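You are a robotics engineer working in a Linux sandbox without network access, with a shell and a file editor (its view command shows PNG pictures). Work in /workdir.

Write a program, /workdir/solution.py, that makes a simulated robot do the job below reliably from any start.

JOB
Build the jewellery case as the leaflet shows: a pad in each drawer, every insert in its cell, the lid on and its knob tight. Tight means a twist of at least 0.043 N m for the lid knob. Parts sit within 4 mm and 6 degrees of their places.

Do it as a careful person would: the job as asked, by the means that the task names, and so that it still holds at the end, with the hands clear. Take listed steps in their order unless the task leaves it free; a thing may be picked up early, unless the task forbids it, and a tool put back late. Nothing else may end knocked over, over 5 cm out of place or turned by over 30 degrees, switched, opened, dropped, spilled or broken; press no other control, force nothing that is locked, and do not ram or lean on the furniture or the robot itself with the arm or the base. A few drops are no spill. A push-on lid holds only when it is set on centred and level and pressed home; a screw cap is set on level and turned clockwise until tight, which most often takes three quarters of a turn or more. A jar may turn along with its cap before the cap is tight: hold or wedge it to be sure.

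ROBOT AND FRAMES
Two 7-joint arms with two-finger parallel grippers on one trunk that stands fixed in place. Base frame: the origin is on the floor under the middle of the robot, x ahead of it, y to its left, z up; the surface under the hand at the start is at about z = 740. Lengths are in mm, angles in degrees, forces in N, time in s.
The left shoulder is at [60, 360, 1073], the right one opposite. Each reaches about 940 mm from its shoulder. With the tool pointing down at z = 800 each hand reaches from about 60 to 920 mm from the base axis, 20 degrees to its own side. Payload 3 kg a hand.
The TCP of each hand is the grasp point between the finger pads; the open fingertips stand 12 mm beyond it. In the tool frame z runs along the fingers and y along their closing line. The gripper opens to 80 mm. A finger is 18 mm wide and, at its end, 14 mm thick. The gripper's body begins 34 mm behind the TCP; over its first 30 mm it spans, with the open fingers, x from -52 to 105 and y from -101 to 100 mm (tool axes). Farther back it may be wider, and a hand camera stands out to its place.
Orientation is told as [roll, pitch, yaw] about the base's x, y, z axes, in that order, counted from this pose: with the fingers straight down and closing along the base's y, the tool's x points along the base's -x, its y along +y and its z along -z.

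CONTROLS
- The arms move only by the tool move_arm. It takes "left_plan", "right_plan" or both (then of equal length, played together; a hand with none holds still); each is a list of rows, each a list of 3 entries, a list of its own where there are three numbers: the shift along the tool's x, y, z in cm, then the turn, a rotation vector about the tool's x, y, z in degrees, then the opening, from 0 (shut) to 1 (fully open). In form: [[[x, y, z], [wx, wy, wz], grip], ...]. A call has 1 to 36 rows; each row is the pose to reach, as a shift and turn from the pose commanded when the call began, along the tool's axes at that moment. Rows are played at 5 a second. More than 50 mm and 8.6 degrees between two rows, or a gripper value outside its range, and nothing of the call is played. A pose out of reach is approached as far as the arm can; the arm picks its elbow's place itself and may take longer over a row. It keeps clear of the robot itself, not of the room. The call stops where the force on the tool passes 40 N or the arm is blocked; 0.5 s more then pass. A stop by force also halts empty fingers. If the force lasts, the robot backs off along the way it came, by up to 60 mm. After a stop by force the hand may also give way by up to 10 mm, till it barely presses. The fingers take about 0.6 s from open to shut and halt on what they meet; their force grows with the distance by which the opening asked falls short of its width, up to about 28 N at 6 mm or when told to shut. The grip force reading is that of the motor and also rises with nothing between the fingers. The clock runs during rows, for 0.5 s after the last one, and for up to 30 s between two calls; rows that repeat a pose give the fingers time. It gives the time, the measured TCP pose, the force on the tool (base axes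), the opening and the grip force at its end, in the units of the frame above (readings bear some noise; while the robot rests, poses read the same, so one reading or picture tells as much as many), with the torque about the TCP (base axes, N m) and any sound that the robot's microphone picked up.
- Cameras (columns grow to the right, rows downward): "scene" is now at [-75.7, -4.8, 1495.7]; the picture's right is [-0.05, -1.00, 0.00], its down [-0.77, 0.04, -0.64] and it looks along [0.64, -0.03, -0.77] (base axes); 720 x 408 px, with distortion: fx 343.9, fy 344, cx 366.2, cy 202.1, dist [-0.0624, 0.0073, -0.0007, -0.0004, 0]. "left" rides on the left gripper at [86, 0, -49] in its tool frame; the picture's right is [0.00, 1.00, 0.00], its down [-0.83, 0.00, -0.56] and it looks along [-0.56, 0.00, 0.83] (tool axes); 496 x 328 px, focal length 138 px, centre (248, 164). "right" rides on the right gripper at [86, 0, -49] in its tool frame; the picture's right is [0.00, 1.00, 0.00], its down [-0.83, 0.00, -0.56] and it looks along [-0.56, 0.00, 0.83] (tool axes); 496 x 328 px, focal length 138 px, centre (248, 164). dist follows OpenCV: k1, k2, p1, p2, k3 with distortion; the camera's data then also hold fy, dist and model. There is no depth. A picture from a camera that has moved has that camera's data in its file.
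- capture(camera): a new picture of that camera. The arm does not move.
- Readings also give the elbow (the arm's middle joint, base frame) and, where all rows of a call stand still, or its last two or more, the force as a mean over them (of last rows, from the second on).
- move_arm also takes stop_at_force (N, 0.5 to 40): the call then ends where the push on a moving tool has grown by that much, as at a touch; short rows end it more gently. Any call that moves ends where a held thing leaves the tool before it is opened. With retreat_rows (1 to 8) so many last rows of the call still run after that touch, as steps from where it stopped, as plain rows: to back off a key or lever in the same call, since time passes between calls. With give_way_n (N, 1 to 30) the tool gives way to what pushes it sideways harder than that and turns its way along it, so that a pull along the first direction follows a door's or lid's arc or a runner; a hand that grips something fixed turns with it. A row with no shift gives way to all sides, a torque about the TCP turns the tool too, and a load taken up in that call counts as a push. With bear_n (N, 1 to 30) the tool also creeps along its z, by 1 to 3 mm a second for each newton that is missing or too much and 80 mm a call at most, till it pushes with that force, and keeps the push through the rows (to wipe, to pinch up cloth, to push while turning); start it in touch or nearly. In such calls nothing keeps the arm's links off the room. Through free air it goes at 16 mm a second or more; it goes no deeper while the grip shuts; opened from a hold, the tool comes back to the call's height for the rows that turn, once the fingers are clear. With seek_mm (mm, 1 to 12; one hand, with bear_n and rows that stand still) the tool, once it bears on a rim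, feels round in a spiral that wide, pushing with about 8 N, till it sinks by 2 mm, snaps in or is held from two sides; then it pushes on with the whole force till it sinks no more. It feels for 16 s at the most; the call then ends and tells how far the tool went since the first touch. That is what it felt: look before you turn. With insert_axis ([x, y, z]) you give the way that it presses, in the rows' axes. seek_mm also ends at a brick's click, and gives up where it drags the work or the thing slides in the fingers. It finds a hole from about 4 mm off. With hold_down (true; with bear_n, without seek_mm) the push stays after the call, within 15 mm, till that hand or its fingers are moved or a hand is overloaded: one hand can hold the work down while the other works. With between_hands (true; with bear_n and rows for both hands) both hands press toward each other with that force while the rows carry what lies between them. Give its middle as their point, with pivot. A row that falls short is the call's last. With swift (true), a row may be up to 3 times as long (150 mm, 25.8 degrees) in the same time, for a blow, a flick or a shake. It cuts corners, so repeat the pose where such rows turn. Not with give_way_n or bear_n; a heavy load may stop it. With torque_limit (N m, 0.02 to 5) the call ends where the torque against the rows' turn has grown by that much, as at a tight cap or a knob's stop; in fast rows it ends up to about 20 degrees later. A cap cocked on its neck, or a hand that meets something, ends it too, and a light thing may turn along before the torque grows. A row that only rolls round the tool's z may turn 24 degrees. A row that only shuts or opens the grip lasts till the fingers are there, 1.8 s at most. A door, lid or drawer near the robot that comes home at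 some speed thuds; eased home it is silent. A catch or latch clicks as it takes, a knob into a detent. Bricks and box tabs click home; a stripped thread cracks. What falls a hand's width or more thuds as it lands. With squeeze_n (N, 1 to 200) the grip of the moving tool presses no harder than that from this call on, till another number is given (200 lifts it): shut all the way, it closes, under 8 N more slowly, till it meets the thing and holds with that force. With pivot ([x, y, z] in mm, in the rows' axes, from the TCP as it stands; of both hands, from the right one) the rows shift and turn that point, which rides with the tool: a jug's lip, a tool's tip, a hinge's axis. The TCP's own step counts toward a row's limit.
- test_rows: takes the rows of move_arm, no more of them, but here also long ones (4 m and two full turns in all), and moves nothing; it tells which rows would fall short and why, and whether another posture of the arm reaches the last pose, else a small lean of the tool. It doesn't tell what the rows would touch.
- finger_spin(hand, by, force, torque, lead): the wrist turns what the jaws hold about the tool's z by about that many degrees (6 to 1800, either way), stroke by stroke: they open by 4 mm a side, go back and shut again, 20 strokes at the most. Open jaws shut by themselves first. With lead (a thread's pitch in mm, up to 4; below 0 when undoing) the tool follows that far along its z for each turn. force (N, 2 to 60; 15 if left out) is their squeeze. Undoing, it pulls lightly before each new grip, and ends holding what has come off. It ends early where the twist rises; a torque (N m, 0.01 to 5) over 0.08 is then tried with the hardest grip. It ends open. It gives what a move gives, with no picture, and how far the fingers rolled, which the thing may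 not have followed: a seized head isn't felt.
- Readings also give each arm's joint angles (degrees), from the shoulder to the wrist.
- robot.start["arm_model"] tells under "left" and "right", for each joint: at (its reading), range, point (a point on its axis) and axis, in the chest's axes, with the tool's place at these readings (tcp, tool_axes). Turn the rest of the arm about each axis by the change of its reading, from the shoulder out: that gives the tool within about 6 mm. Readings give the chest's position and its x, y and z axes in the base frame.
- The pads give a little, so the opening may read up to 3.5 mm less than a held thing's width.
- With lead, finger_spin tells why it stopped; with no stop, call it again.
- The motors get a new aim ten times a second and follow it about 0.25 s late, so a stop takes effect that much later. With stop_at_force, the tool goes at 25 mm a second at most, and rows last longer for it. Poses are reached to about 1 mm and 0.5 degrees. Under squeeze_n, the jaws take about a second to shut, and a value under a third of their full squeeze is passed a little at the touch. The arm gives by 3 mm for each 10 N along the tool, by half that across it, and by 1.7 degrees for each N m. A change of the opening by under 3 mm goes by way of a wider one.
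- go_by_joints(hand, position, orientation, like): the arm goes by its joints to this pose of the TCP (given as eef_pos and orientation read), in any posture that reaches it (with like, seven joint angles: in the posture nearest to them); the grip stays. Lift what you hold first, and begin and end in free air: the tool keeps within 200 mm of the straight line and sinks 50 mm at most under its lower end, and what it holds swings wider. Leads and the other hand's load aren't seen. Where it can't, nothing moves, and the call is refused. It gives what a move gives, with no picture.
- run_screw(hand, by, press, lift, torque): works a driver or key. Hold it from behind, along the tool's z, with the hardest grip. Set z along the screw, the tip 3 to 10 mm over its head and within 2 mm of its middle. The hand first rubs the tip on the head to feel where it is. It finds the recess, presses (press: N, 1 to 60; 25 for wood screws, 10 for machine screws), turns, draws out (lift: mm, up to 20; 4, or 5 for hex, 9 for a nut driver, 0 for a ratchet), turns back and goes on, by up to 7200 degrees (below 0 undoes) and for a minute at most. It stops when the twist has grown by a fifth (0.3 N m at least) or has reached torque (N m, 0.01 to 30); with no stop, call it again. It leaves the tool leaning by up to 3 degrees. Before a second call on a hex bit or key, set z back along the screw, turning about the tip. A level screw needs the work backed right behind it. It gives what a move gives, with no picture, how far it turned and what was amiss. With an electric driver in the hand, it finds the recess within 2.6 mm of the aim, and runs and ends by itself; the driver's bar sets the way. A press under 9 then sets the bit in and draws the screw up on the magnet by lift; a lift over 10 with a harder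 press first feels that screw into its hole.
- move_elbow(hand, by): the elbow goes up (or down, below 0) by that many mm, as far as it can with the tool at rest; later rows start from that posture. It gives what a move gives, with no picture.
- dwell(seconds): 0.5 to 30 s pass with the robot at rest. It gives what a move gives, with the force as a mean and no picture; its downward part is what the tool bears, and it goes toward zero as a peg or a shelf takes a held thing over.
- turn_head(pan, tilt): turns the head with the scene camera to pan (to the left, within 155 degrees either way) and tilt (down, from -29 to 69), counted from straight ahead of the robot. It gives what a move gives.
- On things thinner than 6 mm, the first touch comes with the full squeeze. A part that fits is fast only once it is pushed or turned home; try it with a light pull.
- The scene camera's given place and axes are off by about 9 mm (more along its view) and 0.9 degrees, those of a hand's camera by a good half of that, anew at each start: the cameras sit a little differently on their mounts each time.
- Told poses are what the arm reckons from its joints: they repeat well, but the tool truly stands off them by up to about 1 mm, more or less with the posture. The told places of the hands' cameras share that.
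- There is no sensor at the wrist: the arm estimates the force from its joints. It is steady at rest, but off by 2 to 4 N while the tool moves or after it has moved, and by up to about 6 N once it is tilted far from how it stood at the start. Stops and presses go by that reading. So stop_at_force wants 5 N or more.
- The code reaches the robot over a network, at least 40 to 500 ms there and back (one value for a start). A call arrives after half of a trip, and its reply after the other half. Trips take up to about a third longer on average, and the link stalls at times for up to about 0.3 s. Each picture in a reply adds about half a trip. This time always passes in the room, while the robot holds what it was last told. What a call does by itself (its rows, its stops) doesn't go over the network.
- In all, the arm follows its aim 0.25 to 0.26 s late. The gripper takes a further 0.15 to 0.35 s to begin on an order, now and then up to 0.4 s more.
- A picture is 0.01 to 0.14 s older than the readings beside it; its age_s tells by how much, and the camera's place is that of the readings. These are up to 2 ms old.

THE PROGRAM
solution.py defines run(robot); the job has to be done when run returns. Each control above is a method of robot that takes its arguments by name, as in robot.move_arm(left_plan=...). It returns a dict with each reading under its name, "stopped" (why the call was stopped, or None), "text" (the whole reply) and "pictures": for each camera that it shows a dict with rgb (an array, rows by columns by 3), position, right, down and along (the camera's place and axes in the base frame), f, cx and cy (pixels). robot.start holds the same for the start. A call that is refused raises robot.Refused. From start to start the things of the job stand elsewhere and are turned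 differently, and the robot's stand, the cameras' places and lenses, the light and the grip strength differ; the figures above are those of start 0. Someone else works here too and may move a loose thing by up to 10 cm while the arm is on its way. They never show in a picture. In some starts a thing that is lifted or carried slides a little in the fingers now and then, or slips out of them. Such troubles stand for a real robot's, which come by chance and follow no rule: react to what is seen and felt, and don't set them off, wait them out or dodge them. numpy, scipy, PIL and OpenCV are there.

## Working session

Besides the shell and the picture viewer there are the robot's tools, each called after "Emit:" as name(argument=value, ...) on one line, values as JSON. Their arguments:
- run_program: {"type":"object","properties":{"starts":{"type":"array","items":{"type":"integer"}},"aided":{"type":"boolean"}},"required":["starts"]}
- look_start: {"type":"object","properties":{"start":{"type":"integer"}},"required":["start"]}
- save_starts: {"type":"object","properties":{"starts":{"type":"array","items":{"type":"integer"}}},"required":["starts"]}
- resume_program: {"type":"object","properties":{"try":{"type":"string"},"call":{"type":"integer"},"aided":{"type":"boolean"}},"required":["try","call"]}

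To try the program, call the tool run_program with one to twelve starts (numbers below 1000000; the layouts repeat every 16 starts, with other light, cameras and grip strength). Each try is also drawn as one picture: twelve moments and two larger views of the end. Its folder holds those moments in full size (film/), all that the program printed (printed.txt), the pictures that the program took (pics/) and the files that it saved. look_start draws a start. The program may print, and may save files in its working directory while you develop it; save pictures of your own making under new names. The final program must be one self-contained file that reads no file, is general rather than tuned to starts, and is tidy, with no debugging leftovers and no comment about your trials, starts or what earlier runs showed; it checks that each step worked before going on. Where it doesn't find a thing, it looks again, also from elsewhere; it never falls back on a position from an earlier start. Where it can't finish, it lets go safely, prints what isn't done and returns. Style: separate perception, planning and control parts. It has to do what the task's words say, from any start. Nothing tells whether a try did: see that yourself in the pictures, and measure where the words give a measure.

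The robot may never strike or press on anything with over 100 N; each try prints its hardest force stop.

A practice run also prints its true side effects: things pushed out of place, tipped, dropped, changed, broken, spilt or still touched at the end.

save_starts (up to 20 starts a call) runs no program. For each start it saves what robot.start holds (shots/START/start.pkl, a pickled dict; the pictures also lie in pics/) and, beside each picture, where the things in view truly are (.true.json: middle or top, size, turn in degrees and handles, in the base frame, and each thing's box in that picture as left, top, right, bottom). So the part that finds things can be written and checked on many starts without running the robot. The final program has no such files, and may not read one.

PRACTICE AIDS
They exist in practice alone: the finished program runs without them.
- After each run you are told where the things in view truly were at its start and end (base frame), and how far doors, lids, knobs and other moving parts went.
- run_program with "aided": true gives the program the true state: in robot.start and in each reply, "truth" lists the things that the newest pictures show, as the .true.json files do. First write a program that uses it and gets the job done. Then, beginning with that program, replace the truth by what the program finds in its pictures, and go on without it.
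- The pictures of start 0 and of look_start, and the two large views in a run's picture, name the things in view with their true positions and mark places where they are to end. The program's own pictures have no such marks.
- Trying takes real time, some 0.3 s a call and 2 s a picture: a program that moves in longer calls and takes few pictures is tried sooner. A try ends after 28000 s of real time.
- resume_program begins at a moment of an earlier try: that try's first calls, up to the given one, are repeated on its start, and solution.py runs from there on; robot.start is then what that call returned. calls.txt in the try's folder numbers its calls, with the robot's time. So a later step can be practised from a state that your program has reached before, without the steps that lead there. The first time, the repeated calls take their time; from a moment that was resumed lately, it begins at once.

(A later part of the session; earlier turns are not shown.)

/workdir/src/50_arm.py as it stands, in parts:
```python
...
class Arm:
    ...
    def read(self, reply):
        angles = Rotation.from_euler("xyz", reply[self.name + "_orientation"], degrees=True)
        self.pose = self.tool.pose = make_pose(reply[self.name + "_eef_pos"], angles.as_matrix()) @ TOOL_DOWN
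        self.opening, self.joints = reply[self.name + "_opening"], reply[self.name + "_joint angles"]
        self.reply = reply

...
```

View /workdir/tmp/o.png

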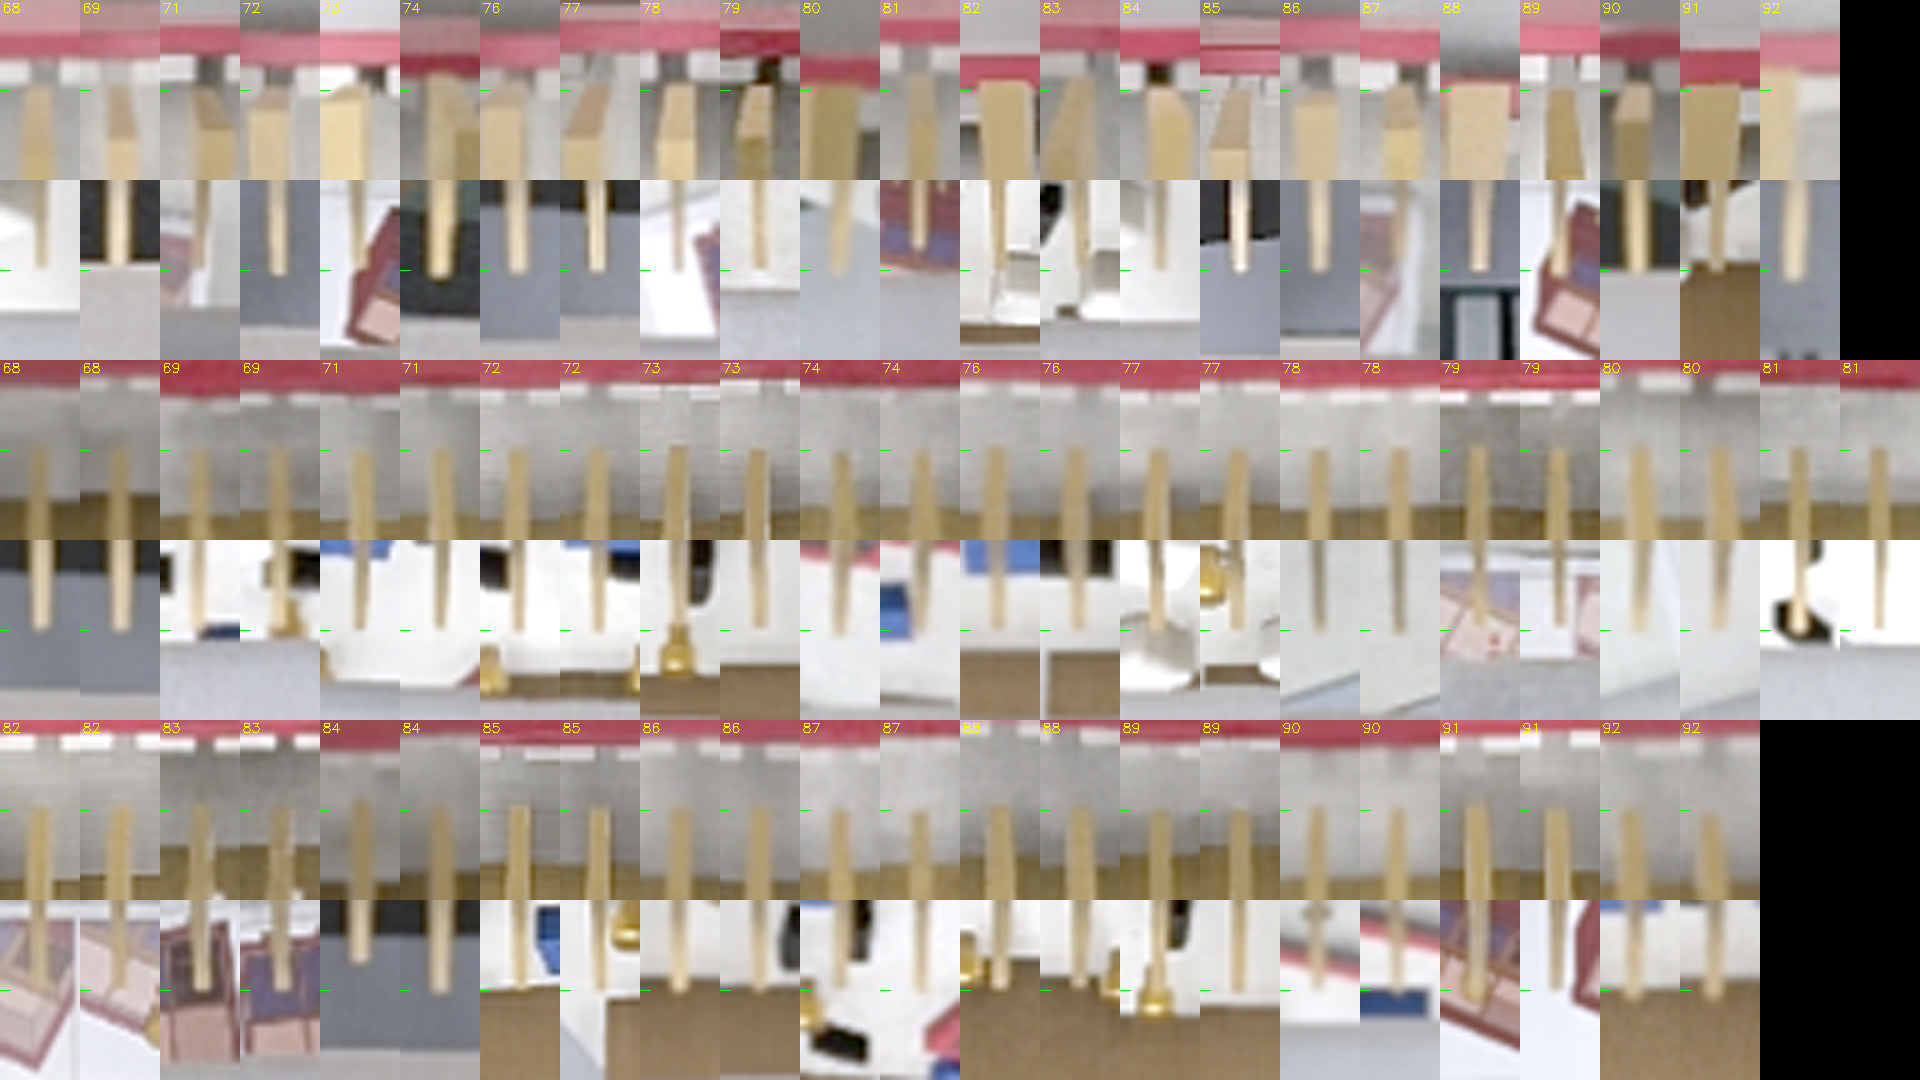

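```bash
cd /workdir && python - <<'EOF'
import glob,re
for f in sorted(glob.glob('/workdir/runs/0[123]*_*/log.txt')):
    L=open(f).read().split('\n'); last=''
    for k,l in enumerate(L):
        if '] grip ' in l: last=l.split('grip ')[1]
        if '] seek' in l and int(f[14:17])>=20:
            print(f[14:25],l.split()[0],last[:28],'|',re.sub(' +',' ',L[k-1].split('feel')[-1])[:44],'|',l.split('touch:')[-1][:20] if 'touch:' in l else '?','|',L[k+1].split(']',1)[-1][:14])
EOF
```

```text
028_start73 [416 stud pad 47.70 47.90 36.80 |  [ -0. -0. -11.54] [-0.2 0.7 -9.1] [-0.6 -2. |  [2.9, -1.6, -3.4]) |  short -1.75
028_start79 [515 lid 3.50 5 37.50 |  [ -0. -0. -19.9] [-0.1 0.2 -2.6] [-0.1 1.5  |  [-0.7, 0.8, -1.8]) |  short 12.70
030_start82 [290 long divider 1.70 2.40 36.00 |  [ -0. -0. -44.1] [ -0.5 -0.7 -14.8] [ 0.4 0 |  [0.1, -2.2, -0.3]) |  short 0.10
030_start84 [297 short divider 1.80 2.40 29.1 |  [ -0. -0. -43.87] [ 0.9 0. -10.6] [ 0.5 -1. |  [1.4, 0.3, -4.1]) |  short 25.59
030_start90 [67 drawer pad 44.40 45.00 30.30 |  [ -0. -0. -12.26] [ 0.5 -0.2 -8.2] [-0.1 -1 |  [2.2, -2.0, -1.9]) |  short 1.41
030_start92 [281 short divider 1.60 2.40 35.2 |  [ -0. -0. -43.66] [ 0. 0.3 -11.6] [-1.3 0.5 |  [3.3, 0.8, -0.2]) |  short -0.00
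```

```bash
cd /workdir && ls && wc -l src/*.py && cat tmp/pl4.py && cat tmp/ed.py && cat mk.sh
```

```text
__pycache__
dev
fin.py
lg.sh
mk.sh
pics
runs
shots
sm.sh
solution.py
src
src_015
src_018
src_019
src_021
src_022
src_026
src_028
start0
tmp
   146 src/10_geometry.py
   134 src/20_models.py
   270 src/30_vision.py
   259 src/35_find.py
   291 src/36_fallen.py
   123 src/38_bench.py
    68 src/40_reach.py
   627 src/42_plan.py
   164 src/50_arm.py
   270 src/60_build.py
   371 src/70_job.py
  2723 total
exec(open('/workdir/dev/lib.py').read())
def centre2(pillow, view, lo=42.5, hi=49, pw=0.5):
    across, along = np.arange(12, 34.1, 0.25), np.arange(-11, 11.1)
    strip, falls = np.dstack(np.broadcast_arrays(across[:, None], along[None], 21.0)), []
    for quarter in (0, 90, 180, 270):
        light = np.log(sample(view.image.mean(axis=2), view.project(apply(pillow.pose @ turn(z=quarter), strip))) + 0.05)
        falls.append(np.median(-ndimage.gaussian_filter1d(light, 2.5, axis=0, order=1, mode="nearest"), axis=1).clip(0)**pw)
    widths, middles = np.add.outer(across, across), np.subtract.outer(across, across) / 2
    x, y = (np.argmax(np.add.outer(falls[k], falls[k + 2]) * (widths > lo) * (widths < hi)) for k in (0, 1))
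    pillow.pose = pillow.pose @ shift(middles.flat[x], middles.flat[y])
    return widths.flat[x] - widths.flat[y]
D=[]
for run,n,pose in pickle.load(open('tmp/pillows.pkl','rb')):
    v,th=look(run,n,True)
    if np.linalg.norm(v.pose[:2,3]-pose[:2,3])<75: D.append((run,n,pose,v))
print(len(D)); rng=np.random.default_rng(0)
for name,f,amp in (('old',centre_pillow,1.5),('new',centre2,1.5),('new8',centre2,8),('new8 pw1',lambda p,v:centre2(p,v,pw=1),8),('twice',lambda p,v:(centre2(p,v),centre2(p,v))[1],8),('new+old',lambda p,v:(centre2(p,v),centre_pillow(p,v))[1],8)):
    E=[];P=[]
    for run,n,pose,v in D:
        for k in range(4):
            t=Thing(PILLOW,pose@shift(*rng.uniform(-amp,amp,2))@turn(z=rng.normal()*1.5)); E.append(f(t,v)); P.append(np.abs((inverse(pose)@t.pose)[:2,3]).max())
    E=np.array(E);P=np.array(P)
    print(name,'ev pct',np.percentile(E,[0,1,5,50,95,99,100]),'neg',(E<0).sum(),'<1.2',(E<1.2).sum(),len(E),'pos',np.percentile(P,[50,95,99,100]),{D[i//4][:2] for i in np.flatnonzero((E<0)|(P>2.5))})
v,th=look('030_start91',70,True); t=min((t for t in th if t.shape is PILLOW),key=lambda t:np.linalg.norm(t.position-v.pose[:3,3])); print(t.position,yaw_of(t.pose),centre2(t,v),t.position,centre2(t,v),t.position)
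def sub(f,a,b,n=1):
    s=open(f).read(); assert s.count(a)>=1,(f,a); open(f,'w').write(s.replace(a,b) if n==0 else s.replace(a,b,n))
def cut(f,a,b,new):
    s=open(f).read(); i=s.index(a); j=s.index(b,i) if b else len(s); open(f,'w').write(s[:i]+new+s[j:])
G,M,V,F,B,R,P,A,C=['/workdir/src/'+n+'.py' for n in '10_geometry 20_models 30_vision 35_find 38_bench 40_reach 42_plan 50_arm 60_build'.split()]
D='/workdir/dev/debug.py'
J='/workdir/src/70_job.py'
#!/bin/bash
cd /workdir; cat src/*.py dev/debug.py $@ > solution.py; python -c "
import py_compile;py_compile.compile('solution.py',doraise=True)"; date
```

```bash
cd /workdir && cat src/38_bench.py
```

```text
STOCK = [CASE, FULL_RACK, LID, KNOB] + [DRAWER, PAD, ROLL] * 3 + [STUD_PAD, PILLOW] * 2
LANDMARKS = [CASE, FULL_RACK, LID] + [DRAWER, PAD] * 3 + [STUD_PAD] * 2
LEAST_SUPPORT = collections.defaultdict(lambda: 0.42, {PILLOW: 0.3, ROLL: 0.55})


class Bench:
    """What is known of the table and of the things on it."""

    def __init__(self, things=(), ground=None):
        self.things, self.ground, self.lost = list(things), ground, None
        self.lengthwise = collections.Counter()     # for each pillow, the evidence that its x is the longer side
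        self.misses = collections.Counter()         # for a thing and a grasp, how often the fingers came back empty

    def without(self, things):
        return Bench([thing for thing in self.things if not any(thing is out or thing.rides(out) for out in things)], self.ground)

    def take_stock(self, views):
        """Calibrates the cameras and finds all the parts. Returns the shapes that are missing."""
        landmarks = find(LANDMARKS, views, WHOLE_TABLE, least=0.04)
        if len(landmarks) < 3:
            return STOCK
        calibrate([thing for thing in landmarks if thing.shape not in (CASE, FULL_RACK)], views, (6, 4, 2.5))
        self.ground = Ground(views, find(LANDMARKS, views, WHOLE_TABLE))
        self.things = find(STOCK, views, WHOLE_TABLE, self.ground.room > 8)
        calibrate([thing for thing in self.things if thing.shape is not PILLOW], views, (2.5, 1.5))
        missing = list(STOCK)
        for thing in self.things:
            missing.remove(thing.shape)
        for rack in self.all(FULL_RACK):
            rack.shape = RACK
            self.things += [Thing(shape, seat, rack) for shape, seat in RACK_SEATS]
        return missing

    def all(self, shape):
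        return [thing for thing in self.things if thing.shape is shape]

    def loose(self):
        return [thing for thing in self.things if thing.host is None and thing.shape is not RACK]

    def near(self, thing, margin=60):
        return [other for other in self.things if other is not thing and np.linalg.norm(
            other.position[:2] - thing.position[:2]) < other.shape.radius + thing.shape.radius + margin]

    def measure(self, thing, view, freedom, reaches=(5, 3, 2, 1.5), about=np.eye(4)):
        """Corrects a thing's pose from a close view. False, and no change, if the view doesn't show it there."""
        before = thing.pose
        share = fit_pose(thing, [view], np.array(freedom, float), self.near(thing), reaches, about)
        note("measure", thing, share, to_vector(inverse(before @ about) @ thing.pose @ about), view)
        if share < LEAST_SUPPORT[thing.shape]:
            thing.pose = before
        return share >= LEAST_SUPPORT[thing.shape]

    def measure_standing(self, thing, view):
        """The same for a thing that stands on the table."""
        before = thing.pose
        share = fit_standing(thing, [view], self.near(thing), (6, 3, 2, 1.5))
        note("standing", thing, share, to_vector(inverse(before) @ thing.pose), view)
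        if share < LEAST_SUPPORT[thing.shape]:
            thing.pose = before
            return False
        if thing.shape is DRAWER:
            face_drawer(thing, [view])
        if thing.shape is PILLOW:
            thing.pose = thing.pose @ turn(z=90 * round((yaw_of(before) - yaw_of(thing.pose)) / 90))
            self.lengthwise[thing] += centre_pillow(thing, view)
            note("lengthwise", self.lengthwise[thing])
            if self.lengthwise[thing] < 0:
                thing.pose, self.lengthwise[thing] = thing.pose @ turn(z=90), -self.lengthwise[thing]
        return True

    def measure_held(self, thing, view):
        """The same for a wide thing in the fingers, which may have slid down or swung between them."""
        seat, corners = thing.seat, thing.shape.vertices
        freedom = (0.05, 0.02, 6, 0.02, 5, 10 if thing.shape is LID else 0.02)
        self.measure(thing, view, freedom, (7, 4, 2.5, 1.5), inverse(seat) @ shift(z=TIP / 2))
        if np.abs(apply(thing.seat, corners) - apply(seat, corners)).max() < 1.5 and thing.shape is not LID:
            thing.seat = seat

    def patch_round(self, thing, spot, radius):
        """The part of the table that a thing can cover if its middle is within the radius of a spot."""
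        radius += thing.shape.radius
        grid = Grid(np.maximum(spot[:2] - radius, WHOLE_TABLE.low), np.minimum(spot[:2] + radius, WHOLE_TABLE.high))
        return Patch(grid, self.without([thing]).things, self.ground)

    def stand_at(self, thing, pose, views):
        """Notes that a thing stands on the table, facing about as before unless the views tell otherwise."""
        thing.host, thing.pose = None, standing(*apply(pose, thing.shape.middle)[:2], TABLE_Z, yaw_of(facing(pose, thing.pose)))
        self.lengthwise[thing] = 0
        if thing.shape is DRAWER:
            face_drawer(thing, views)

    def search(self, thing, views):
        """Looks for a thing that isn't where it was. True if it is found standing on the table."""
        found = self.patch_round(thing, thing.position, 160).find(thing.shape, views, 0.15)
        note("search", thing, [t.position for t in found])
        if found:
            self.stand_at(thing, found[0].pose, views)
        return bool(found)

    def search_fallen(self, thing, views, spot, radius):
        """Looks round a spot for a thing that may lie any way up. True if it is found."""
        guesses = [thing.pose] + [rack.pose @ seat for rack in self.all(RACK) for shape, seat in RACK_SEATS if shape is thing.shape
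                                  and not any(other.host is rack and close(other.seat, seat, 8, 360) for other in self.things)]
        patch = self.patch_round(thing, spot, radius)
        if thing.shape is PILLOW:
            pose = PillowSearch(views, patch).result(0.19 if radius > 100 else 0.29)
        else:
            pose = Search(thing.shape, views, patch).result(guesses)
        if pose is not None and stands_on_table(Thing(thing.shape, pose)):
            self.stand_at(thing, pose, views)
        elif pose is not None:
            thing.pose = facing(pose, thing.pose) if thing.shape is CASE else pose
        return pose is not None

    def keep_track(self, view, apart_from):
        """Follows the loose things in a view that have been moved since they were last seen."""
        for thing in self.loose():
            if thing is not apart_from and np.linalg.norm(thing.position[:2] - view.tool[:2, 3]) < 200:
                edges = Edges(view, thing, self.near(thing, 120)).search(3)
                if len(edges.points) > 12 and support([edges], 2.0) < 0.2:
                    self.search(thing, [view])
```

```bash
cd /workdir && cat src/60_build.py
```

```text
SURVEY = [(600, 200, 960, 70, -10), (620, 130, 1020, 0, 15), (620, 400, 1020, 0, 15), (600, 250, 960, -90, 0), (600, 230, 960, -180, 10)]
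SURVEY_OFFSETS = [(0, 0, 0), (-40, 50, 0), (-20, -30, 40)]
PARKING = (600, 620, 990)
BACKS = {PILLOW: (80, 50, 25, 0), DRAWER: (30, 0)}


class Handler:
    """Moves the arms over the table, looks for things and shifts them."""

    def __init__(self, robot):
        self.bench = Bench()
        self.arms = [Arm(robot, name, self.bench) for name in ("left", "right")]
        self.planner = Planner(self.bench, self.arms)
        self.knocks = 0

    # ------------------------------------------------------------------------------------- moving

    def move(self, arm, goal, grip=None, rest=0):
        """Takes the tool to the goal over everything on the table."""
        for _ in range(2):
            if arm.load is not None:
                reached = arm.play(self.planner.carriage(arm, goal) + [goal] * rest)
            else:
                reached = arm.go(*(self.planner.flight(arm, goal) if self.bench.ground else [goal]), grip=grip, rest=rest)
            if reached:
                return arm.true_up()
            note("travel failed", gap(goal, arm.pose), arm.joints, _told(arm.reply))
            if "force" in (arm.reply["stopped"] or ""):
                self.knocks += 1
                if self.knocks > 3:
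                    raise Stuck(f"the {arm.name} arm runs into something that isn't seen")
                break
            if "out of reach" in arm.reply["text"]:
                arm.go(raised(arm.aim, max(0.0, TABLE_Z + 220 - arm.aim[2, 3])))
                arm.unwind(*(arm.reach.easy_pose(arm.aim, spot) for spot in ((600, 150, 990), (600, 360, 1050), PARKING)))
        arm.reach.missed.append(goal)
        raise Setback(f"the {arm.name} arm didn't get there")

    def park(self, arm):
        """Takes an arm out of the other one's way, and its elbow up."""
        if not arm.parked:
            self.move(arm, arm.reach.easy_pose(arm.aim, PARKING))
            arm.parked = True
            if arm.wound_up:
                note("wound", arm.joints)
                arm.unwind(arm.aim)

    def travel(self, arm, goal, grip=None, rest=0):
        for other in self.arms:
            if other is not arm:
                self.park(other)
        arm.parked = False
        self.move(arm, goal, grip, rest)

    # ------------------------------------------------------------------------------------ looking

    def overview(self, offset):
        """Views of the whole table by both hands, from the usual places shifted by the offset."""
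        views = []
        for arm, (*spot, yaw, pitch) in itertools.product(self.arms, SURVEY):
            self.travel(arm, tool_pose(np.add(spot, offset) * (1, arm.reach.side, 1), arm.reach.side * yaw, pitch), FULL_OPENING, rest=3)
            views.append(arm.look())
        return views

    def survey(self):
        """Finds all the parts, and which way the case faces. While some are missing, it looks again from elsewhere."""
        for arm in self.arms:
            self.park(arm)
        for offset in SURVEY_OFFSETS:
            views = self.overview(offset)
            missing = self.bench.take_stock(views)
            if not missing:
                break
        else:
            raise Stuck("these can't be found: " + ", ".join(shape.name for shape in missing))
        case = self.bench.all(CASE)[0]
        for side in (1, -1):
            if not face_case(case, views):
                views += self.side_view(case, side)
        face_case(case, views)

    def side_view(self, case, side):
        """A slanting view of one of the case's long sides, if an arm can get one."""
        space, points = Space(self.bench), hand_points(FULL_OPENING)
        for distance, yaw, arm in itertools.product((90, 50), (0, 45, -45), self.arms):
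            tool = case.pose @ tool_pose((0, side * (55 + distance), 130), yaw - side * 90)
            if arm.reach.cost(tool) < np.inf and space.clearance(apply(tool, points)) > 15:
                self.travel(arm, tool, rest=3)
                return [arm.look()]
        return []

    def look_down(self, arm, tool, top, grip=None, backs=None):
        if arm.wound_up and arm.load is None:
            self.park(arm)
        self.travel(arm, self.planner.lookout(arm, tool, top, backs or (50, 25, 0)), grip, rest=3)
        return arm.look()

    def locate(self, arm, thing, view):
        """Measures a thing on the table anew. If it isn't there, it searches round about and returns False."""
        if self.bench.measure_standing(thing, view):
            self.bench.keep_track(view, thing)
            return True
        views, vantages = [view], self.planner.vantages(arm, thing.position, 250, TABLE_Z + 130)
        while not self.bench.search(thing, views):
            if not vantages:
                self.bench.lost = thing
                raise Setback(f"the {thing.shape.name} no longer stands where it did")
            self.travel(arm, vantages.pop(0), rest=3)
            views.append(arm.look())
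        return False

    def look_round(self, spot, height, top):
        """Views of a spot from several sides, by the arm that can get most of them."""
        arm, poses = max(((arm, self.planner.vantages(arm, spot, height, top)) for arm in self.arms),
                         key=lambda pair: len(pair[1]) - pair[0].parked / 2)
        views = []
        for pose in poses:
            self.travel(arm, pose, 60, rest=3)
            views.append(arm.look())
        return views

    def find_lost(self):
        """Finds the lost thing, however it lies: first from high up, in wider and wider circles, then from close by."""
        bench, thing = self.bench, self.bench.lost
        thing.ride(None)
        last = np.r_[thing.centre[:2], TABLE_Z]
        for arm in self.arms:
            if not arm.parked:
                arm.go(raised(arm.aim, np.clip(TABLE_Z + 170 - arm.aim[2, 3], 0, 60)))
        for spot in [last] + [last + apply(turn(z=angle), (reach, 0, 0)) for reach in (200, 420) for angle in range(0, 360, 60)]:
            views = self.look_round(spot, 250, TABLE_Z + 130) if bench.ground.room_at(spot) > 0 or spot is last else []
            if views and bench.search_fallen(thing, views, spot, 160):
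                top = apply(thing.pose, thing.shape.vertices)[:, 2].max()
                views = self.look_round(thing.centre, 90 + thing.shape.radius, top) + views
                if bench.search_fallen(thing, views[:5], thing.centre, 30):
                    return
        raise Stuck(f"the {thing.shape.name} is nowhere to be seen")

    # ----------------------------------------------------------------------------------- handling

    def pick(self, plan):
        """Picks the thing up. False if it turns out to stand otherwise than planned for."""
        arm, thing, grasp = plan.arm, plan.thing, plan.grasp
        expected, top = thing.pose, thing.position[2] + thing.shape.height
        view = self.look_down(arm, grasp.on(thing), top, max(grasp.opening, 40), BACKS.get(thing.shape))
        if thing.host is not None:
            self.bench.measure(thing.host, view, ON_TABLE)
            self.bench.measure(thing, view, (2, 1, 0, 0.5, 0, 1))
        elif not self.locate(arm, thing, view):
            return False
        if not close(expected, thing.pose, 6, 8) or thing.shape is PILLOW and self.bench.lengthwise[thing] < 1.2:
            return False
        goal = grasp.on(thing)
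        above = raised(goal, thing.shape.height - grasp.tips + 6)
        self.bench.misses[thing, grasp] += 1
        self.travel(arm, above, grasp.opening, rest=1)
        if arm.feel_to(goal) < 2.5 and arm.take(thing, grasp):
            self.bench.misses.clear()
            return True
        note("pick failed")
        arm.go(above)
        if sum(self.bench.misses.values()) % 2 == 0:
            self.bench.lost = thing
        return False

    def stand(self, plan, rest=None):
        """Stands the held thing on the table, or sets it on the edge from which it tips to rest.

        A thing with a rest may be held otherwise than is thought; if it touches early it is let go all the same."""
        arm, thing, goal = plan.arm, plan.thing, plan.goal @ inverse(plan.thing.seat)
        self.travel(arm, raised(goal, 12 if rest is None else 25), rest=1)
        early = arm.feel_to(raised(goal, -0.3), 7, 3) > 9
        if early and rest is None:
            self.bench.keep_track(self.look_down(arm, arm.aim, TABLE_Z + 40), thing)
            raise Setback(f"something is in the {thing.shape.name}'s way")
        clear = self.overhang(arm.aim, thing)
        arm.let_go(None, plan.goal if rest is None else rest, 9)
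        arm.go(make_pose((clear + 12) * way_up(arm.aim)) @ arm.aim)
        if early or not stands_on_table(thing):
            self.bench.lost = thing

    @staticmethod
    def overhang(tool, thing):
        """How far the tool has to come up for its fingertips to clear a thing."""
        tips = apply(tool, [(x, 0, TIP) for x in (-9, 9)]) @ way_up(tool)
        return (apply(thing.pose, thing.shape.vertices) @ way_up(tool)).max() - tips.min()

    def carry_out(self, plan):
        """Moves a thing from one spot on the table to another. True if it was stood there."""
        if plan.grasp in SHOVES[plan.thing.shape]:
            self.shove(plan)
            return False
        picked = self.pick(plan)
        if picked:
            self.stand(plan)
        return picked

    def set_down(self, arm, reserved):
        """Lays the held thing on a free spot near by."""
        thing = arm.load
        way = self.planner.set_down(Plan(0, arm, thing, arm.grasp, None), self.planner.free_spots(thing, reserved))
        if way is None:
            raise Stuck(f"there is no room to set the {thing.shape.name} down")
        self.stand(*way)

    def pick_fallen(self, plan):
        """Picks up a thing that doesn't stand on the table. False if the fingers don't find it."""
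        arm, thing, grasp = plan.arm, plan.thing, plan.grasp
        goal = grasp.on(thing)
        up, clear, to_table = way_up(goal), self.overhang(goal, thing) + 8, 4 * lies_flat(thing)
        above = make_pose(clear * up) @ goal
        self.travel(arm, make_pose(8 * up) @ above, grasp.opening)
        arm.arrive(above, 8 * up, PAD_POINTS, 2)
        short = arm.feel(((goal - arm.pose)[:3, 3] @ up - to_table) * up, 7, 3) - to_table
        if short < 3 and arm.take(thing, grasp):
            arm.go(make_pose(12 * up) @ arm.aim, step=6)
            return True
        note("pick failed", short)
        arm.go(above)
        return False

    def turn_over(self, plan, rest):
        """Lays a fallen thing on a free spot, upright or a quarter turn nearer to it."""
        note("turn over", plan.thing, plan.arm.name, plan.grasp.spot, "lean", 180 - tilt_of(plan.grasp.on(plan.thing)), 180 - tilt_of(plan.goal @ plan.grasp.pose), "tilt", tilt_of(plan.thing.pose), tilt_of(plan.goal), tilt_of(rest), rest[:2, 3])
        if self.pick_fallen(plan):
            self.stand(plan, rest)

    def hand_over(self, give, take):
        """Passes a flat divider from the hand that pinches it to the one that holds it upright. False if it isn't passed."""
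        giver, taker, divider = give.arm, take.arm, give.thing

        def drawn_back(arm, tool):
            return shift(y=130 * arm.reach.side) @ tool @ shift(z=-50)

        if not self.pick_fallen(give):
            return False
        self.travel(giver, give.goal @ inverse(divider.seat), rest=3)
        taker.parked = False
        self.move(taker, drawn_back(taker, take.grasp.on(divider)), 24)
        taker.go(take.grasp.on(divider) @ shift(z=-30), step=20, rest=3)
        giver.play([giver.aim])
        self.bench.measure(divider, taker.look(), (4, 1.5, 0.5, 0.5, 0.5, 4), about=make_pose(give.grasp.pose[:3, 3]))
        goal = take.grasp.on(divider)
        taker.arrive(goal @ shift(z=-22), -8 * goal[:3, 2], PAD_POINTS, 3)
        passed = taker.feel_to(goal) < 3 and taker.take(divider, take.grasp)
        if passed:
            giver.load = None
            giver.set_grip(give.grasp.opening)
        leaver = giver if passed else taker
        leaver.go(leaver.aim @ shift(z=-25), drawn_back(leaver, leaver.aim), step=20)
        return passed

    def shove(self, plan):
        """Pushes a thing over the table with the fingertips."""
        arm, thing = plan.arm, plan.thing
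        start, drop = thing.pose, thing.shape.height - plan.grasp.tips + 8
        note("shove", thing, start[:2, 3], plan.goal[:2, 3])
        self.locate(arm, thing, self.look_down(arm, plan.grasp.on(thing), TABLE_Z + thing.shape.height, 60))
        if not close(start, thing.pose, 6, 8):
            return
        self.travel(arm, raised(plan.grasp.on(thing), drop), plan.grasp.width, rest=2)
        if arm.feel_to(plan.grasp.on(thing)) < 2.5:
            move = plan.goal[:3, 3] - start[:3, 3]
            made = 1 - (arm.feel(move, 10, 5) + 5) / np.linalg.norm(move)
            thing.pose = make_pose(max(made, 0) * move) @ thing.pose
            arm.go(make_pose(-4 * move / np.linalg.norm(move)) @ arm.aim)
        arm.go(raised(arm.aim, drop))
        self.locate(arm, thing, self.look_down(arm, plan.grasp.on(thing), TABLE_Z + thing.shape.height, 60))
```

```bash
cd /workdir && cat src/70_job.py
```

```text
TIGHT = 0.07      # N m; the job asks for 0.043


class Builder(Handler):
    """Does the steps of the leaflet."""

    def __init__(self, robot):
        super().__init__(robot)
        self.case, self.places, self.site, self.sited = None, [], None, False
        self.refusal = robot.Refused
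        self.pressed = set()      # fallen parts that have been pressed on where they lay

    # ------------------------------------------------------------------------------------ fitting

    def inspect(self, plan, place):
        """Looks at the place from above. False if it, or the part, is no longer where the plan has it."""
        arm, host, before, seat = plan.arm, place.host, place.host.pose, plan.thing.seat
        tool = host.pose @ place.way(plan.grasp, plan.goal)[0] @ plan.grasp.pose
        view = self.look_down(arm, tool, host.position[2] + place.rim, 60, (120, 90, 60, 30) if place.shape is DRAWER else BACKS.get(host.shape))
        if host.host is not None:
            self.bench.measure(host, view, (10, 10, 0.3, 0, 0, 10))
        elif not self.locate(arm, host, view):
            return False
        return close(before, host.pose, 10, 8) and close(seat, plan.thing.seat, 10, 8)

    def line_up(self, plan, place):
        """Holds the part just over its place, corrected by a look at both from close by. False if the place has moved."""
        arm, thing, host = plan.arm, plan.thing, place.host

        def entry():
            return host.pose @ place.way(plan.grasp, plan.goal)[0] @ inverse(thing.seat)

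        self.travel(arm, raised(entry(), 5), rest=3)
        view = arm.look()
        if place.shape in (PAD, LID):
            self.bench.measure_held(thing, view)
        if not self.bench.measure(host, view, (1, 1, 0.03, 0, 0, 0.5), (4, 2.5, 1.5)):
            if not self.inspect(plan, place):
                return False
            self.travel(arm, raised(entry(), 5))
        return arm.arrive(entry(), 10 * UP, apply(thing.seat, thing.shape.vertices))

    def lower_in(self, plan, place):
        """Lowers the part into its place, feeling round if it meets the rim. True if it got in."""
        arm, thing, host = plan.arm, plan.thing, place.host
        inside = host.pose @ place.way(plan.grasp, plan.goal)[-1]
        allowed = SLIDE.get(place.shape, 2)

        def short():
            return thing.position[2] - inside[2, 3]

        arm.feel(-(short() + (0 if place.shape in DROPPED_IN else 3)) * UP, 7, 2.5)
        if short() > allowed and place.shape is not ROLL:
            arm.seek()
        note("short", short())
        return short() <= allowed

    def press_down(self, arm, place, thing):
        """Presses on a part with the shut fingertips. True if it is as low as it belongs."""
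        top = thing.position + place.host.pose[:3, :3] @ (0, 2 * place.off_wall, thing.shape.height - 2 * (thing.shape is PILLOW))
        touch = self.planner.pressing_pose(arm, thing, top)
        arm.go(at_height(arm.aim, place.headroom + TIP))
        if touch is None:
            return True
        arm.go(at_height(touch, place.headroom + TIP), grip=0, rest=4)
        for force in (7, 12):
            arm.feel_to(at_height(arm.pose, touch[2, 3] - 3), force, 3)
            excess = arm.pose[2, 3] - touch[2, 3]
            if excess < 1.6:
                break
        note("excess", thing, excess)
        arm.go(at_height(arm.aim, place.headroom + TIP))
        if excess > 2.6:
            thing.ride(None)
            self.bench.lost = thing
        return excess <= 2.6

    def nudge(self, plan, place):
        """Pushes the first ring roll against the front wall with the shut fingertips, to leave room for the others."""
        arm, back, slack = plan.arm, place.host.pose[:3, 1], 8.5
        beside, height = make_pose((ROLL.size[1] / 2 + 9 + slack) * back) @ plan.grasp.on(plan.thing), place.rim - TRAY_FLOOR + 6
        arm.go(raised(beside, height), rest=1)
        if arm.feel(-height * UP, 7, 5) < 3:
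            arm.feel(-(slack + 0.6) * back, 7, 3)
            arm.go(make_pose(3 * back) @ arm.aim)
        arm.go(raised(arm.aim, height))

    def tighten(self, plan):
        """Brings the open fingers down round the knob on its stud and turns it. True if the twist rose and stays up."""
        arm, knob = plan.arm, plan.thing
        arm.feel_to(at_height(arm.pose, plan.grasp.on(knob)[2, 3] - 0.3))
        centre, knob.seat = arm.pose[:3, 3], shift(z=KNOB_HOME)
        for _ in range(8):
            tight = arm.spin(360, TIGHT)
            arm.go(make_pose(centre, arm.aim[:3, :3]), rest=2)
            if tight and arm.spin(90, TIGHT):
                return True
        self.bench.lost = knob
        return False

    def secure(self, plan, place):
        """Finishes with a part that lies in its place. True if it is as it belongs."""
        tight = place.shape is not KNOB or self.tighten(plan)
        down = self.press_down(plan.arm, place, plan.thing)
        if down and place.off_wall > 0:
            self.nudge(plan, place)
        return tight and down

    def fit_insert(self, plan, place):
        """Puts the held part in its place from above. True if that worked."""
        if not (self.line_up(plan, place) and self.lower_in(plan, place)):
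            return False
        if place.shape is LID:
            plan.arm.press(15)
        plan.arm.let_go(place.host, plan.goal)
        return self.secure(plan, place)

    def start_drawer(self, plan, place):
        """Slides the drawer into its bay as far as the hand can go."""
        arm, drawer, case = plan.arm, plan.thing, place.host
        way = [case.pose @ pose @ inverse(drawer.seat) for pose in place.way(plan.grasp, plan.goal)]
        arm.go(raised(arm.aim, BAY_FLOOR + 1.4))
        arm.arrive(way[0], -8 * case.pose[:3, 1], apply(drawer.seat, DRAWER.vertices))
        rows = [between(a, b, k / count) for a, b, count in zip(way, way[1:], (4, 2, 5, 5)) for k in range(1, count + 1)]
        arm.play([arm.aim @ inverse(way[0]) @ row for row in rows], stop_at_force=10)
        self.leave_drawer(arm, place)

    def leave_drawer(self, arm, place):
        note("drawer in", (inverse(place.host.pose) @ arm.load.pose)[:3, 3], arm.force, arm.reply["stopped"])
        place.begun = arm.load
        arm.let_go(place.host, place.drawn(place.stands_out(arm.load.pose)))
        arm.go(raised(arm.aim, 22))

    def drawer_out(self, arm, place):
        """Looks by how much a drawer stands out of the bay; infinite if there is none in it."""
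        case = place.host
        front = case.pose @ tool_pose((place.seat[0, 3], -CASE_SIZE[1] / 2, 0), 90)
        view = self.look_down(arm, front, TABLE_Z + CASE_SIZE[2], 60, (30, 0))
        if not self.locate(arm, case, view):
            raise Setback("the case has moved")
        return drawer_overhang(view, lambda out: case.pose @ place.drawn(out))

    def slide_drawer(self, arm, drawer, place):
        """Takes a drawer by its front, levels it and slides it on till the hand comes to the case."""
        goal = DRAWER_FRONT_GRASP.on(drawer)
        self.travel(arm, raised(goal, 18), DRAWER_FRONT_GRASP.opening, rest=1)
        if arm.feel_to(goal) > 2.5 or not arm.take(drawer, DRAWER_FRONT_GRASP):
            arm.go(raised(arm.aim, 22))
            return
        outs = np.linspace(place.stands_out(drawer.pose), 31, 12)
        rows = [place.host.pose @ shift(0, -out, 1) @ place.seat @ inverse(drawer.seat) for out in outs]
        arm.play(rows[:1] + rows, stop_at_force=10)
        self.leave_drawer(arm, place)

    def push_drawer(self, arm, drawer, distance):
        """Pushes on the drawer's front, over its knob, with the shut fingertips."""
        touch = drawer.pose @ tool_pose((0, -DRAWER_SIZE[1] / 2 - 10.6, 22.5 + TIP), 90, -8)
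        inward = drawer.pose[:3, 1]
        ready = make_pose(-10 * inward) @ touch
        self.travel(arm, raised(ready, 15), 0, rest=2)
        arm.feel_to(ready)
        short = arm.feel((10 + distance + 2) * inward, 10, 5)
        drawer.pose = make_pose((distance + 2 - short) * inward) @ drawer.pose
        arm.go(make_pose(-12 * inward) @ arm.aim)

    def shut_drawer(self, place):
        """Brings a drawer home that has been started into its bay."""
        drawer = place.begun
        arm = min(self.arms, key=lambda arm: arm.reach.cost(DRAWER_FRONT_GRASP.on(drawer)) + 2 * arm.parked)
        for tolerance in (1.6, 1.6, 1.6, 2.1, 2.6, 3.1):
            out = self.drawer_out(arm, place)
            note("out", out)
            if out < tolerance:
                drawer.seat, place.part, place.begun = place.seat, drawer, None
                return
            if out > DRAWER_SIZE[1] - 12:
                drawer.ride(None)
                self.bench.lost, place.begun = drawer, None
                return
            drawer.seat = place.drawn(out)
            if out > 45:
                self.slide_drawer(arm, drawer, place)
            else:
                self.push_drawer(arm, drawer, out)
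        raise Stuck("a drawer jams in its bay")

    # ------------------------------------------------------------------------------------- the job

    def open_places(self):
        return [place for place in self.places if place.part is None]

    def needs_lane(self):
        return any(place.shape is DRAWER for place in self.open_places())

    def reserved(self):
        """The room that must stay free round the case."""
        site = self.case.pose if self.site is None else self.site
        return [Thing(CASE_ROOM, site)] + [Thing(LANE, site)] * self.needs_lane()

    def make_way(self, thing):
        """One step toward having a thing at a free spot, best at one from which it can be taken to its place later."""
        case, planner, reserved = self.case, self.planner, self.reserved()
        place = next(place for place in self.open_places() if place.shape is thing.shape)

        def onward(in_one_go):
            start, case.pose = case.pose, case.pose if self.site is None else self.site
            cost = sum(planner.serving_cost(own) for own in self.open_places() if own.host is thing and own.shape is PAD)
            cost += cost_of(planner.direct(thing, place)) if in_one_go else 0
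            case.pose = start
            return cost

        plan = (planner.move_aside(thing, reserved, lambda: onward(True)) or planner.move_aside(thing, reserved, lambda: onward(False))
                or planner.shove_free(thing))
        note("aside", thing, plan and (plan.cost, plan.arm.name, plan.goal[:2, 3]))
        if plan is None:
            self.make_room(thing)
        else:
            self.carry_out(plan)

    def make_room(self, thing):
        """Gets a neighbour away from a thing that the hand can't get at."""
        plan = self.planner.room_for(thing, self.reserved(), self.open_places())
        note("room", thing, plan and (plan.thing, plan.cost, plan.arm.name, plan.goal[:2, 3]))
        if plan is None:
            raise Stuck(f"the {thing.shape.name} can't be taken hold of")
        self.carry_out(plan)

    def set_up_case(self):
        """One step toward having the case at a site where it can be filled."""
        case, planner = self.case, self.planner
        if self.site is None:
            self.site = planner.site(case, self.open_places(), self.needs_lane())
        if self.site is None:
            raise Stuck("there is no room for the case")
        for thing in planner.in_the_way(case, self.site):
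            return self.make_way(thing)
        site, self.site = self.site, None
        self.sited = close(site, case.pose, 5, 4)
        if not self.sited:
            plan = planner.put_down(planner.picks(case, MOVING_GRASPS[CASE]), site, Space(self.bench, [case]))
            self.sited = plan is not None and self.carry_out(plan)

    def fill(self, place):
        """One step toward having a part in the place."""
        if place.shape is PAD and self.planner.serving_cost(place) == np.inf:
            self.make_way(place.host)
            return
        if place.host is self.case and not self.planner.stands_well(self.case, place):
            self.sited = False
            return
        spare = [thing for thing in self.bench.all(place.shape) if thing.host is None or thing.host.shape is RACK]
        spare = [thing for thing in spare if place.is_ready_for(thing)] or spare
        in_lane = self.planner.in_lane(self.case, self.case.pose) if place.shape is DRAWER else []
        spare = [thing for thing in spare if thing in in_lane] or spare
        plan = cheapest(self.planner.direct(thing, place) for thing in spare)
        note("fill", place.name, plan and (plan.cost, plan.arm.name, plan.thing.position))
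        blockers = [thing for thing in in_lane if plan is None or thing is not plan.thing]
        if plan is None and place.shape in DIVIDERS and any(self.planner.picks(thing, FITTING_GRASPS[thing.shape]) for thing in spare):
            self.sited = False
        elif blockers or plan is None:
            self.make_way(min(blockers or spare, key=place.is_ready_for))
        elif not place.is_ready_for(plan.thing):
            self.carry_out(plan)
        elif self.inspect(plan, place) and self.pick(plan):
            if place.shape is DRAWER:
                self.start_drawer(plan, place)
            elif self.fit_insert(plan, place):
                place.part = plan.thing

    def recover(self):
        """Finds the lost thing. Unless it stands on the table or lies where it belongs, takes one step toward that."""
        bench, thing = self.bench, self.bench.lost
        self.find_lost()
        places = [place for place in self.open_places() if place.shape is thing.shape]
        seats = [(place, place.seat_of(thing)) for place in places if place.seat_of(thing) is not None]
        racked = [(rack, seat) for rack in bench.all(RACK) for shape, seat in RACK_SEATS
                  if shape is thing.shape and tilt_of(thing.pose) < 12 and mismatch(shape, rack.pose @ seat, thing.pose) < 8]
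        bench.lost = None
        if seats and thing not in self.pressed:
            place, thing.seat = seats[0]
            thing.host = place.host
            self.settle(place, thing)
        elif racked:
            thing.ride(racked[0][0])
        elif not stands_on_table(thing):
            bench.lost = thing
            self.pressed.discard(thing)
            self.right(thing, places)

    def right(self, thing, places):
        """One step toward having a fallen thing upright on the table or, if it is a flat divider, in its place."""
        passing = self.planner.hand_over(thing, places[0]) if lies_flat(thing) else None
        way = None if passing else self.planner.turn_over(thing, self.reserved())
        if way is not None:
            self.turn_over(*way)
        elif passing is None:
            self.make_room(thing)
        elif self.hand_over(*passing):
            self.bench.lost = None
            if self.fit_insert(passing[1], places[0]):
                places[0].part = thing

    def settle(self, place, thing):
        """Goes on with a part that has fallen into its place."""
        if thing.shape is DRAWER:
            place.begun = thing
            return
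        plan = self.planner.service(place)
        if plan is None:
            raise Stuck(f"{place.name} is out of reach")
        self.pressed.add(thing)
        thing.seat = plan.goal
        self.travel(plan.arm, at_height(plan.grasp.on(thing), place.headroom + TIP), plan.grasp.opening * (thing.shape is KNOB), rest=2)
        if self.secure(plan._replace(thing=thing), place):
            place.part = thing

    def step(self, place):
        for arm in self.arms:
            if arm.load is not None:
                return self.set_down(arm, self.reserved())
        if self.bench.lost is not None:
            return self.recover()
        if place.begun is not None:
            return self.shut_drawer(place)
        return self.fill(place) if self.sited else self.set_up_case()

    def build(self):
        if self.case is None:
            self.survey()
            self.case = self.bench.all(CASE)[0]
            self.places = leaflet_places(self.case, self.bench.all(DRAWER), self.bench.all(LID)[0])
            checkpoint(self)
        while self.open_places():
            place = self.open_places()[0]
            for _ in range(30):
                try:
                    self.step(place)
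                except (Setback, self.refusal) as why:
                    note("SETBACK", why)
                checkpoint(self)
                if place.part is not None:
                    break
            else:
                raise Stuck(f"{place.name} doesn't go in")

    def withdraw(self):
        """Lays down whatever is still held, and takes the hands clear."""
        for arm in self.arms:
            with contextlib.suppress(Setback, Stuck, self.refusal):
                if arm.load is not None:
                    self.set_down(arm, [])
            with contextlib.suppress(Setback, self.refusal):
                if arm.load is not None:
                    arm.feel_to(at_height(arm.pose, TABLE_Z))
                    arm.let_go(None, arm.load.pose)
        for arm in self.arms:
            with contextlib.suppress(Setback, Stuck, self.refusal):
                self.park(arm)


def run(robot):
    builder = Builder(robot)
    try:
        builder.build()
        print("The jewellery case is built.")
    except Exception as why:
        undone = [place.name for place in builder.open_places()] or ["everything"]
        print(f"Stopped: {why}. Not done: {', '.join(undone)}.")
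    builder.withdraw()
```

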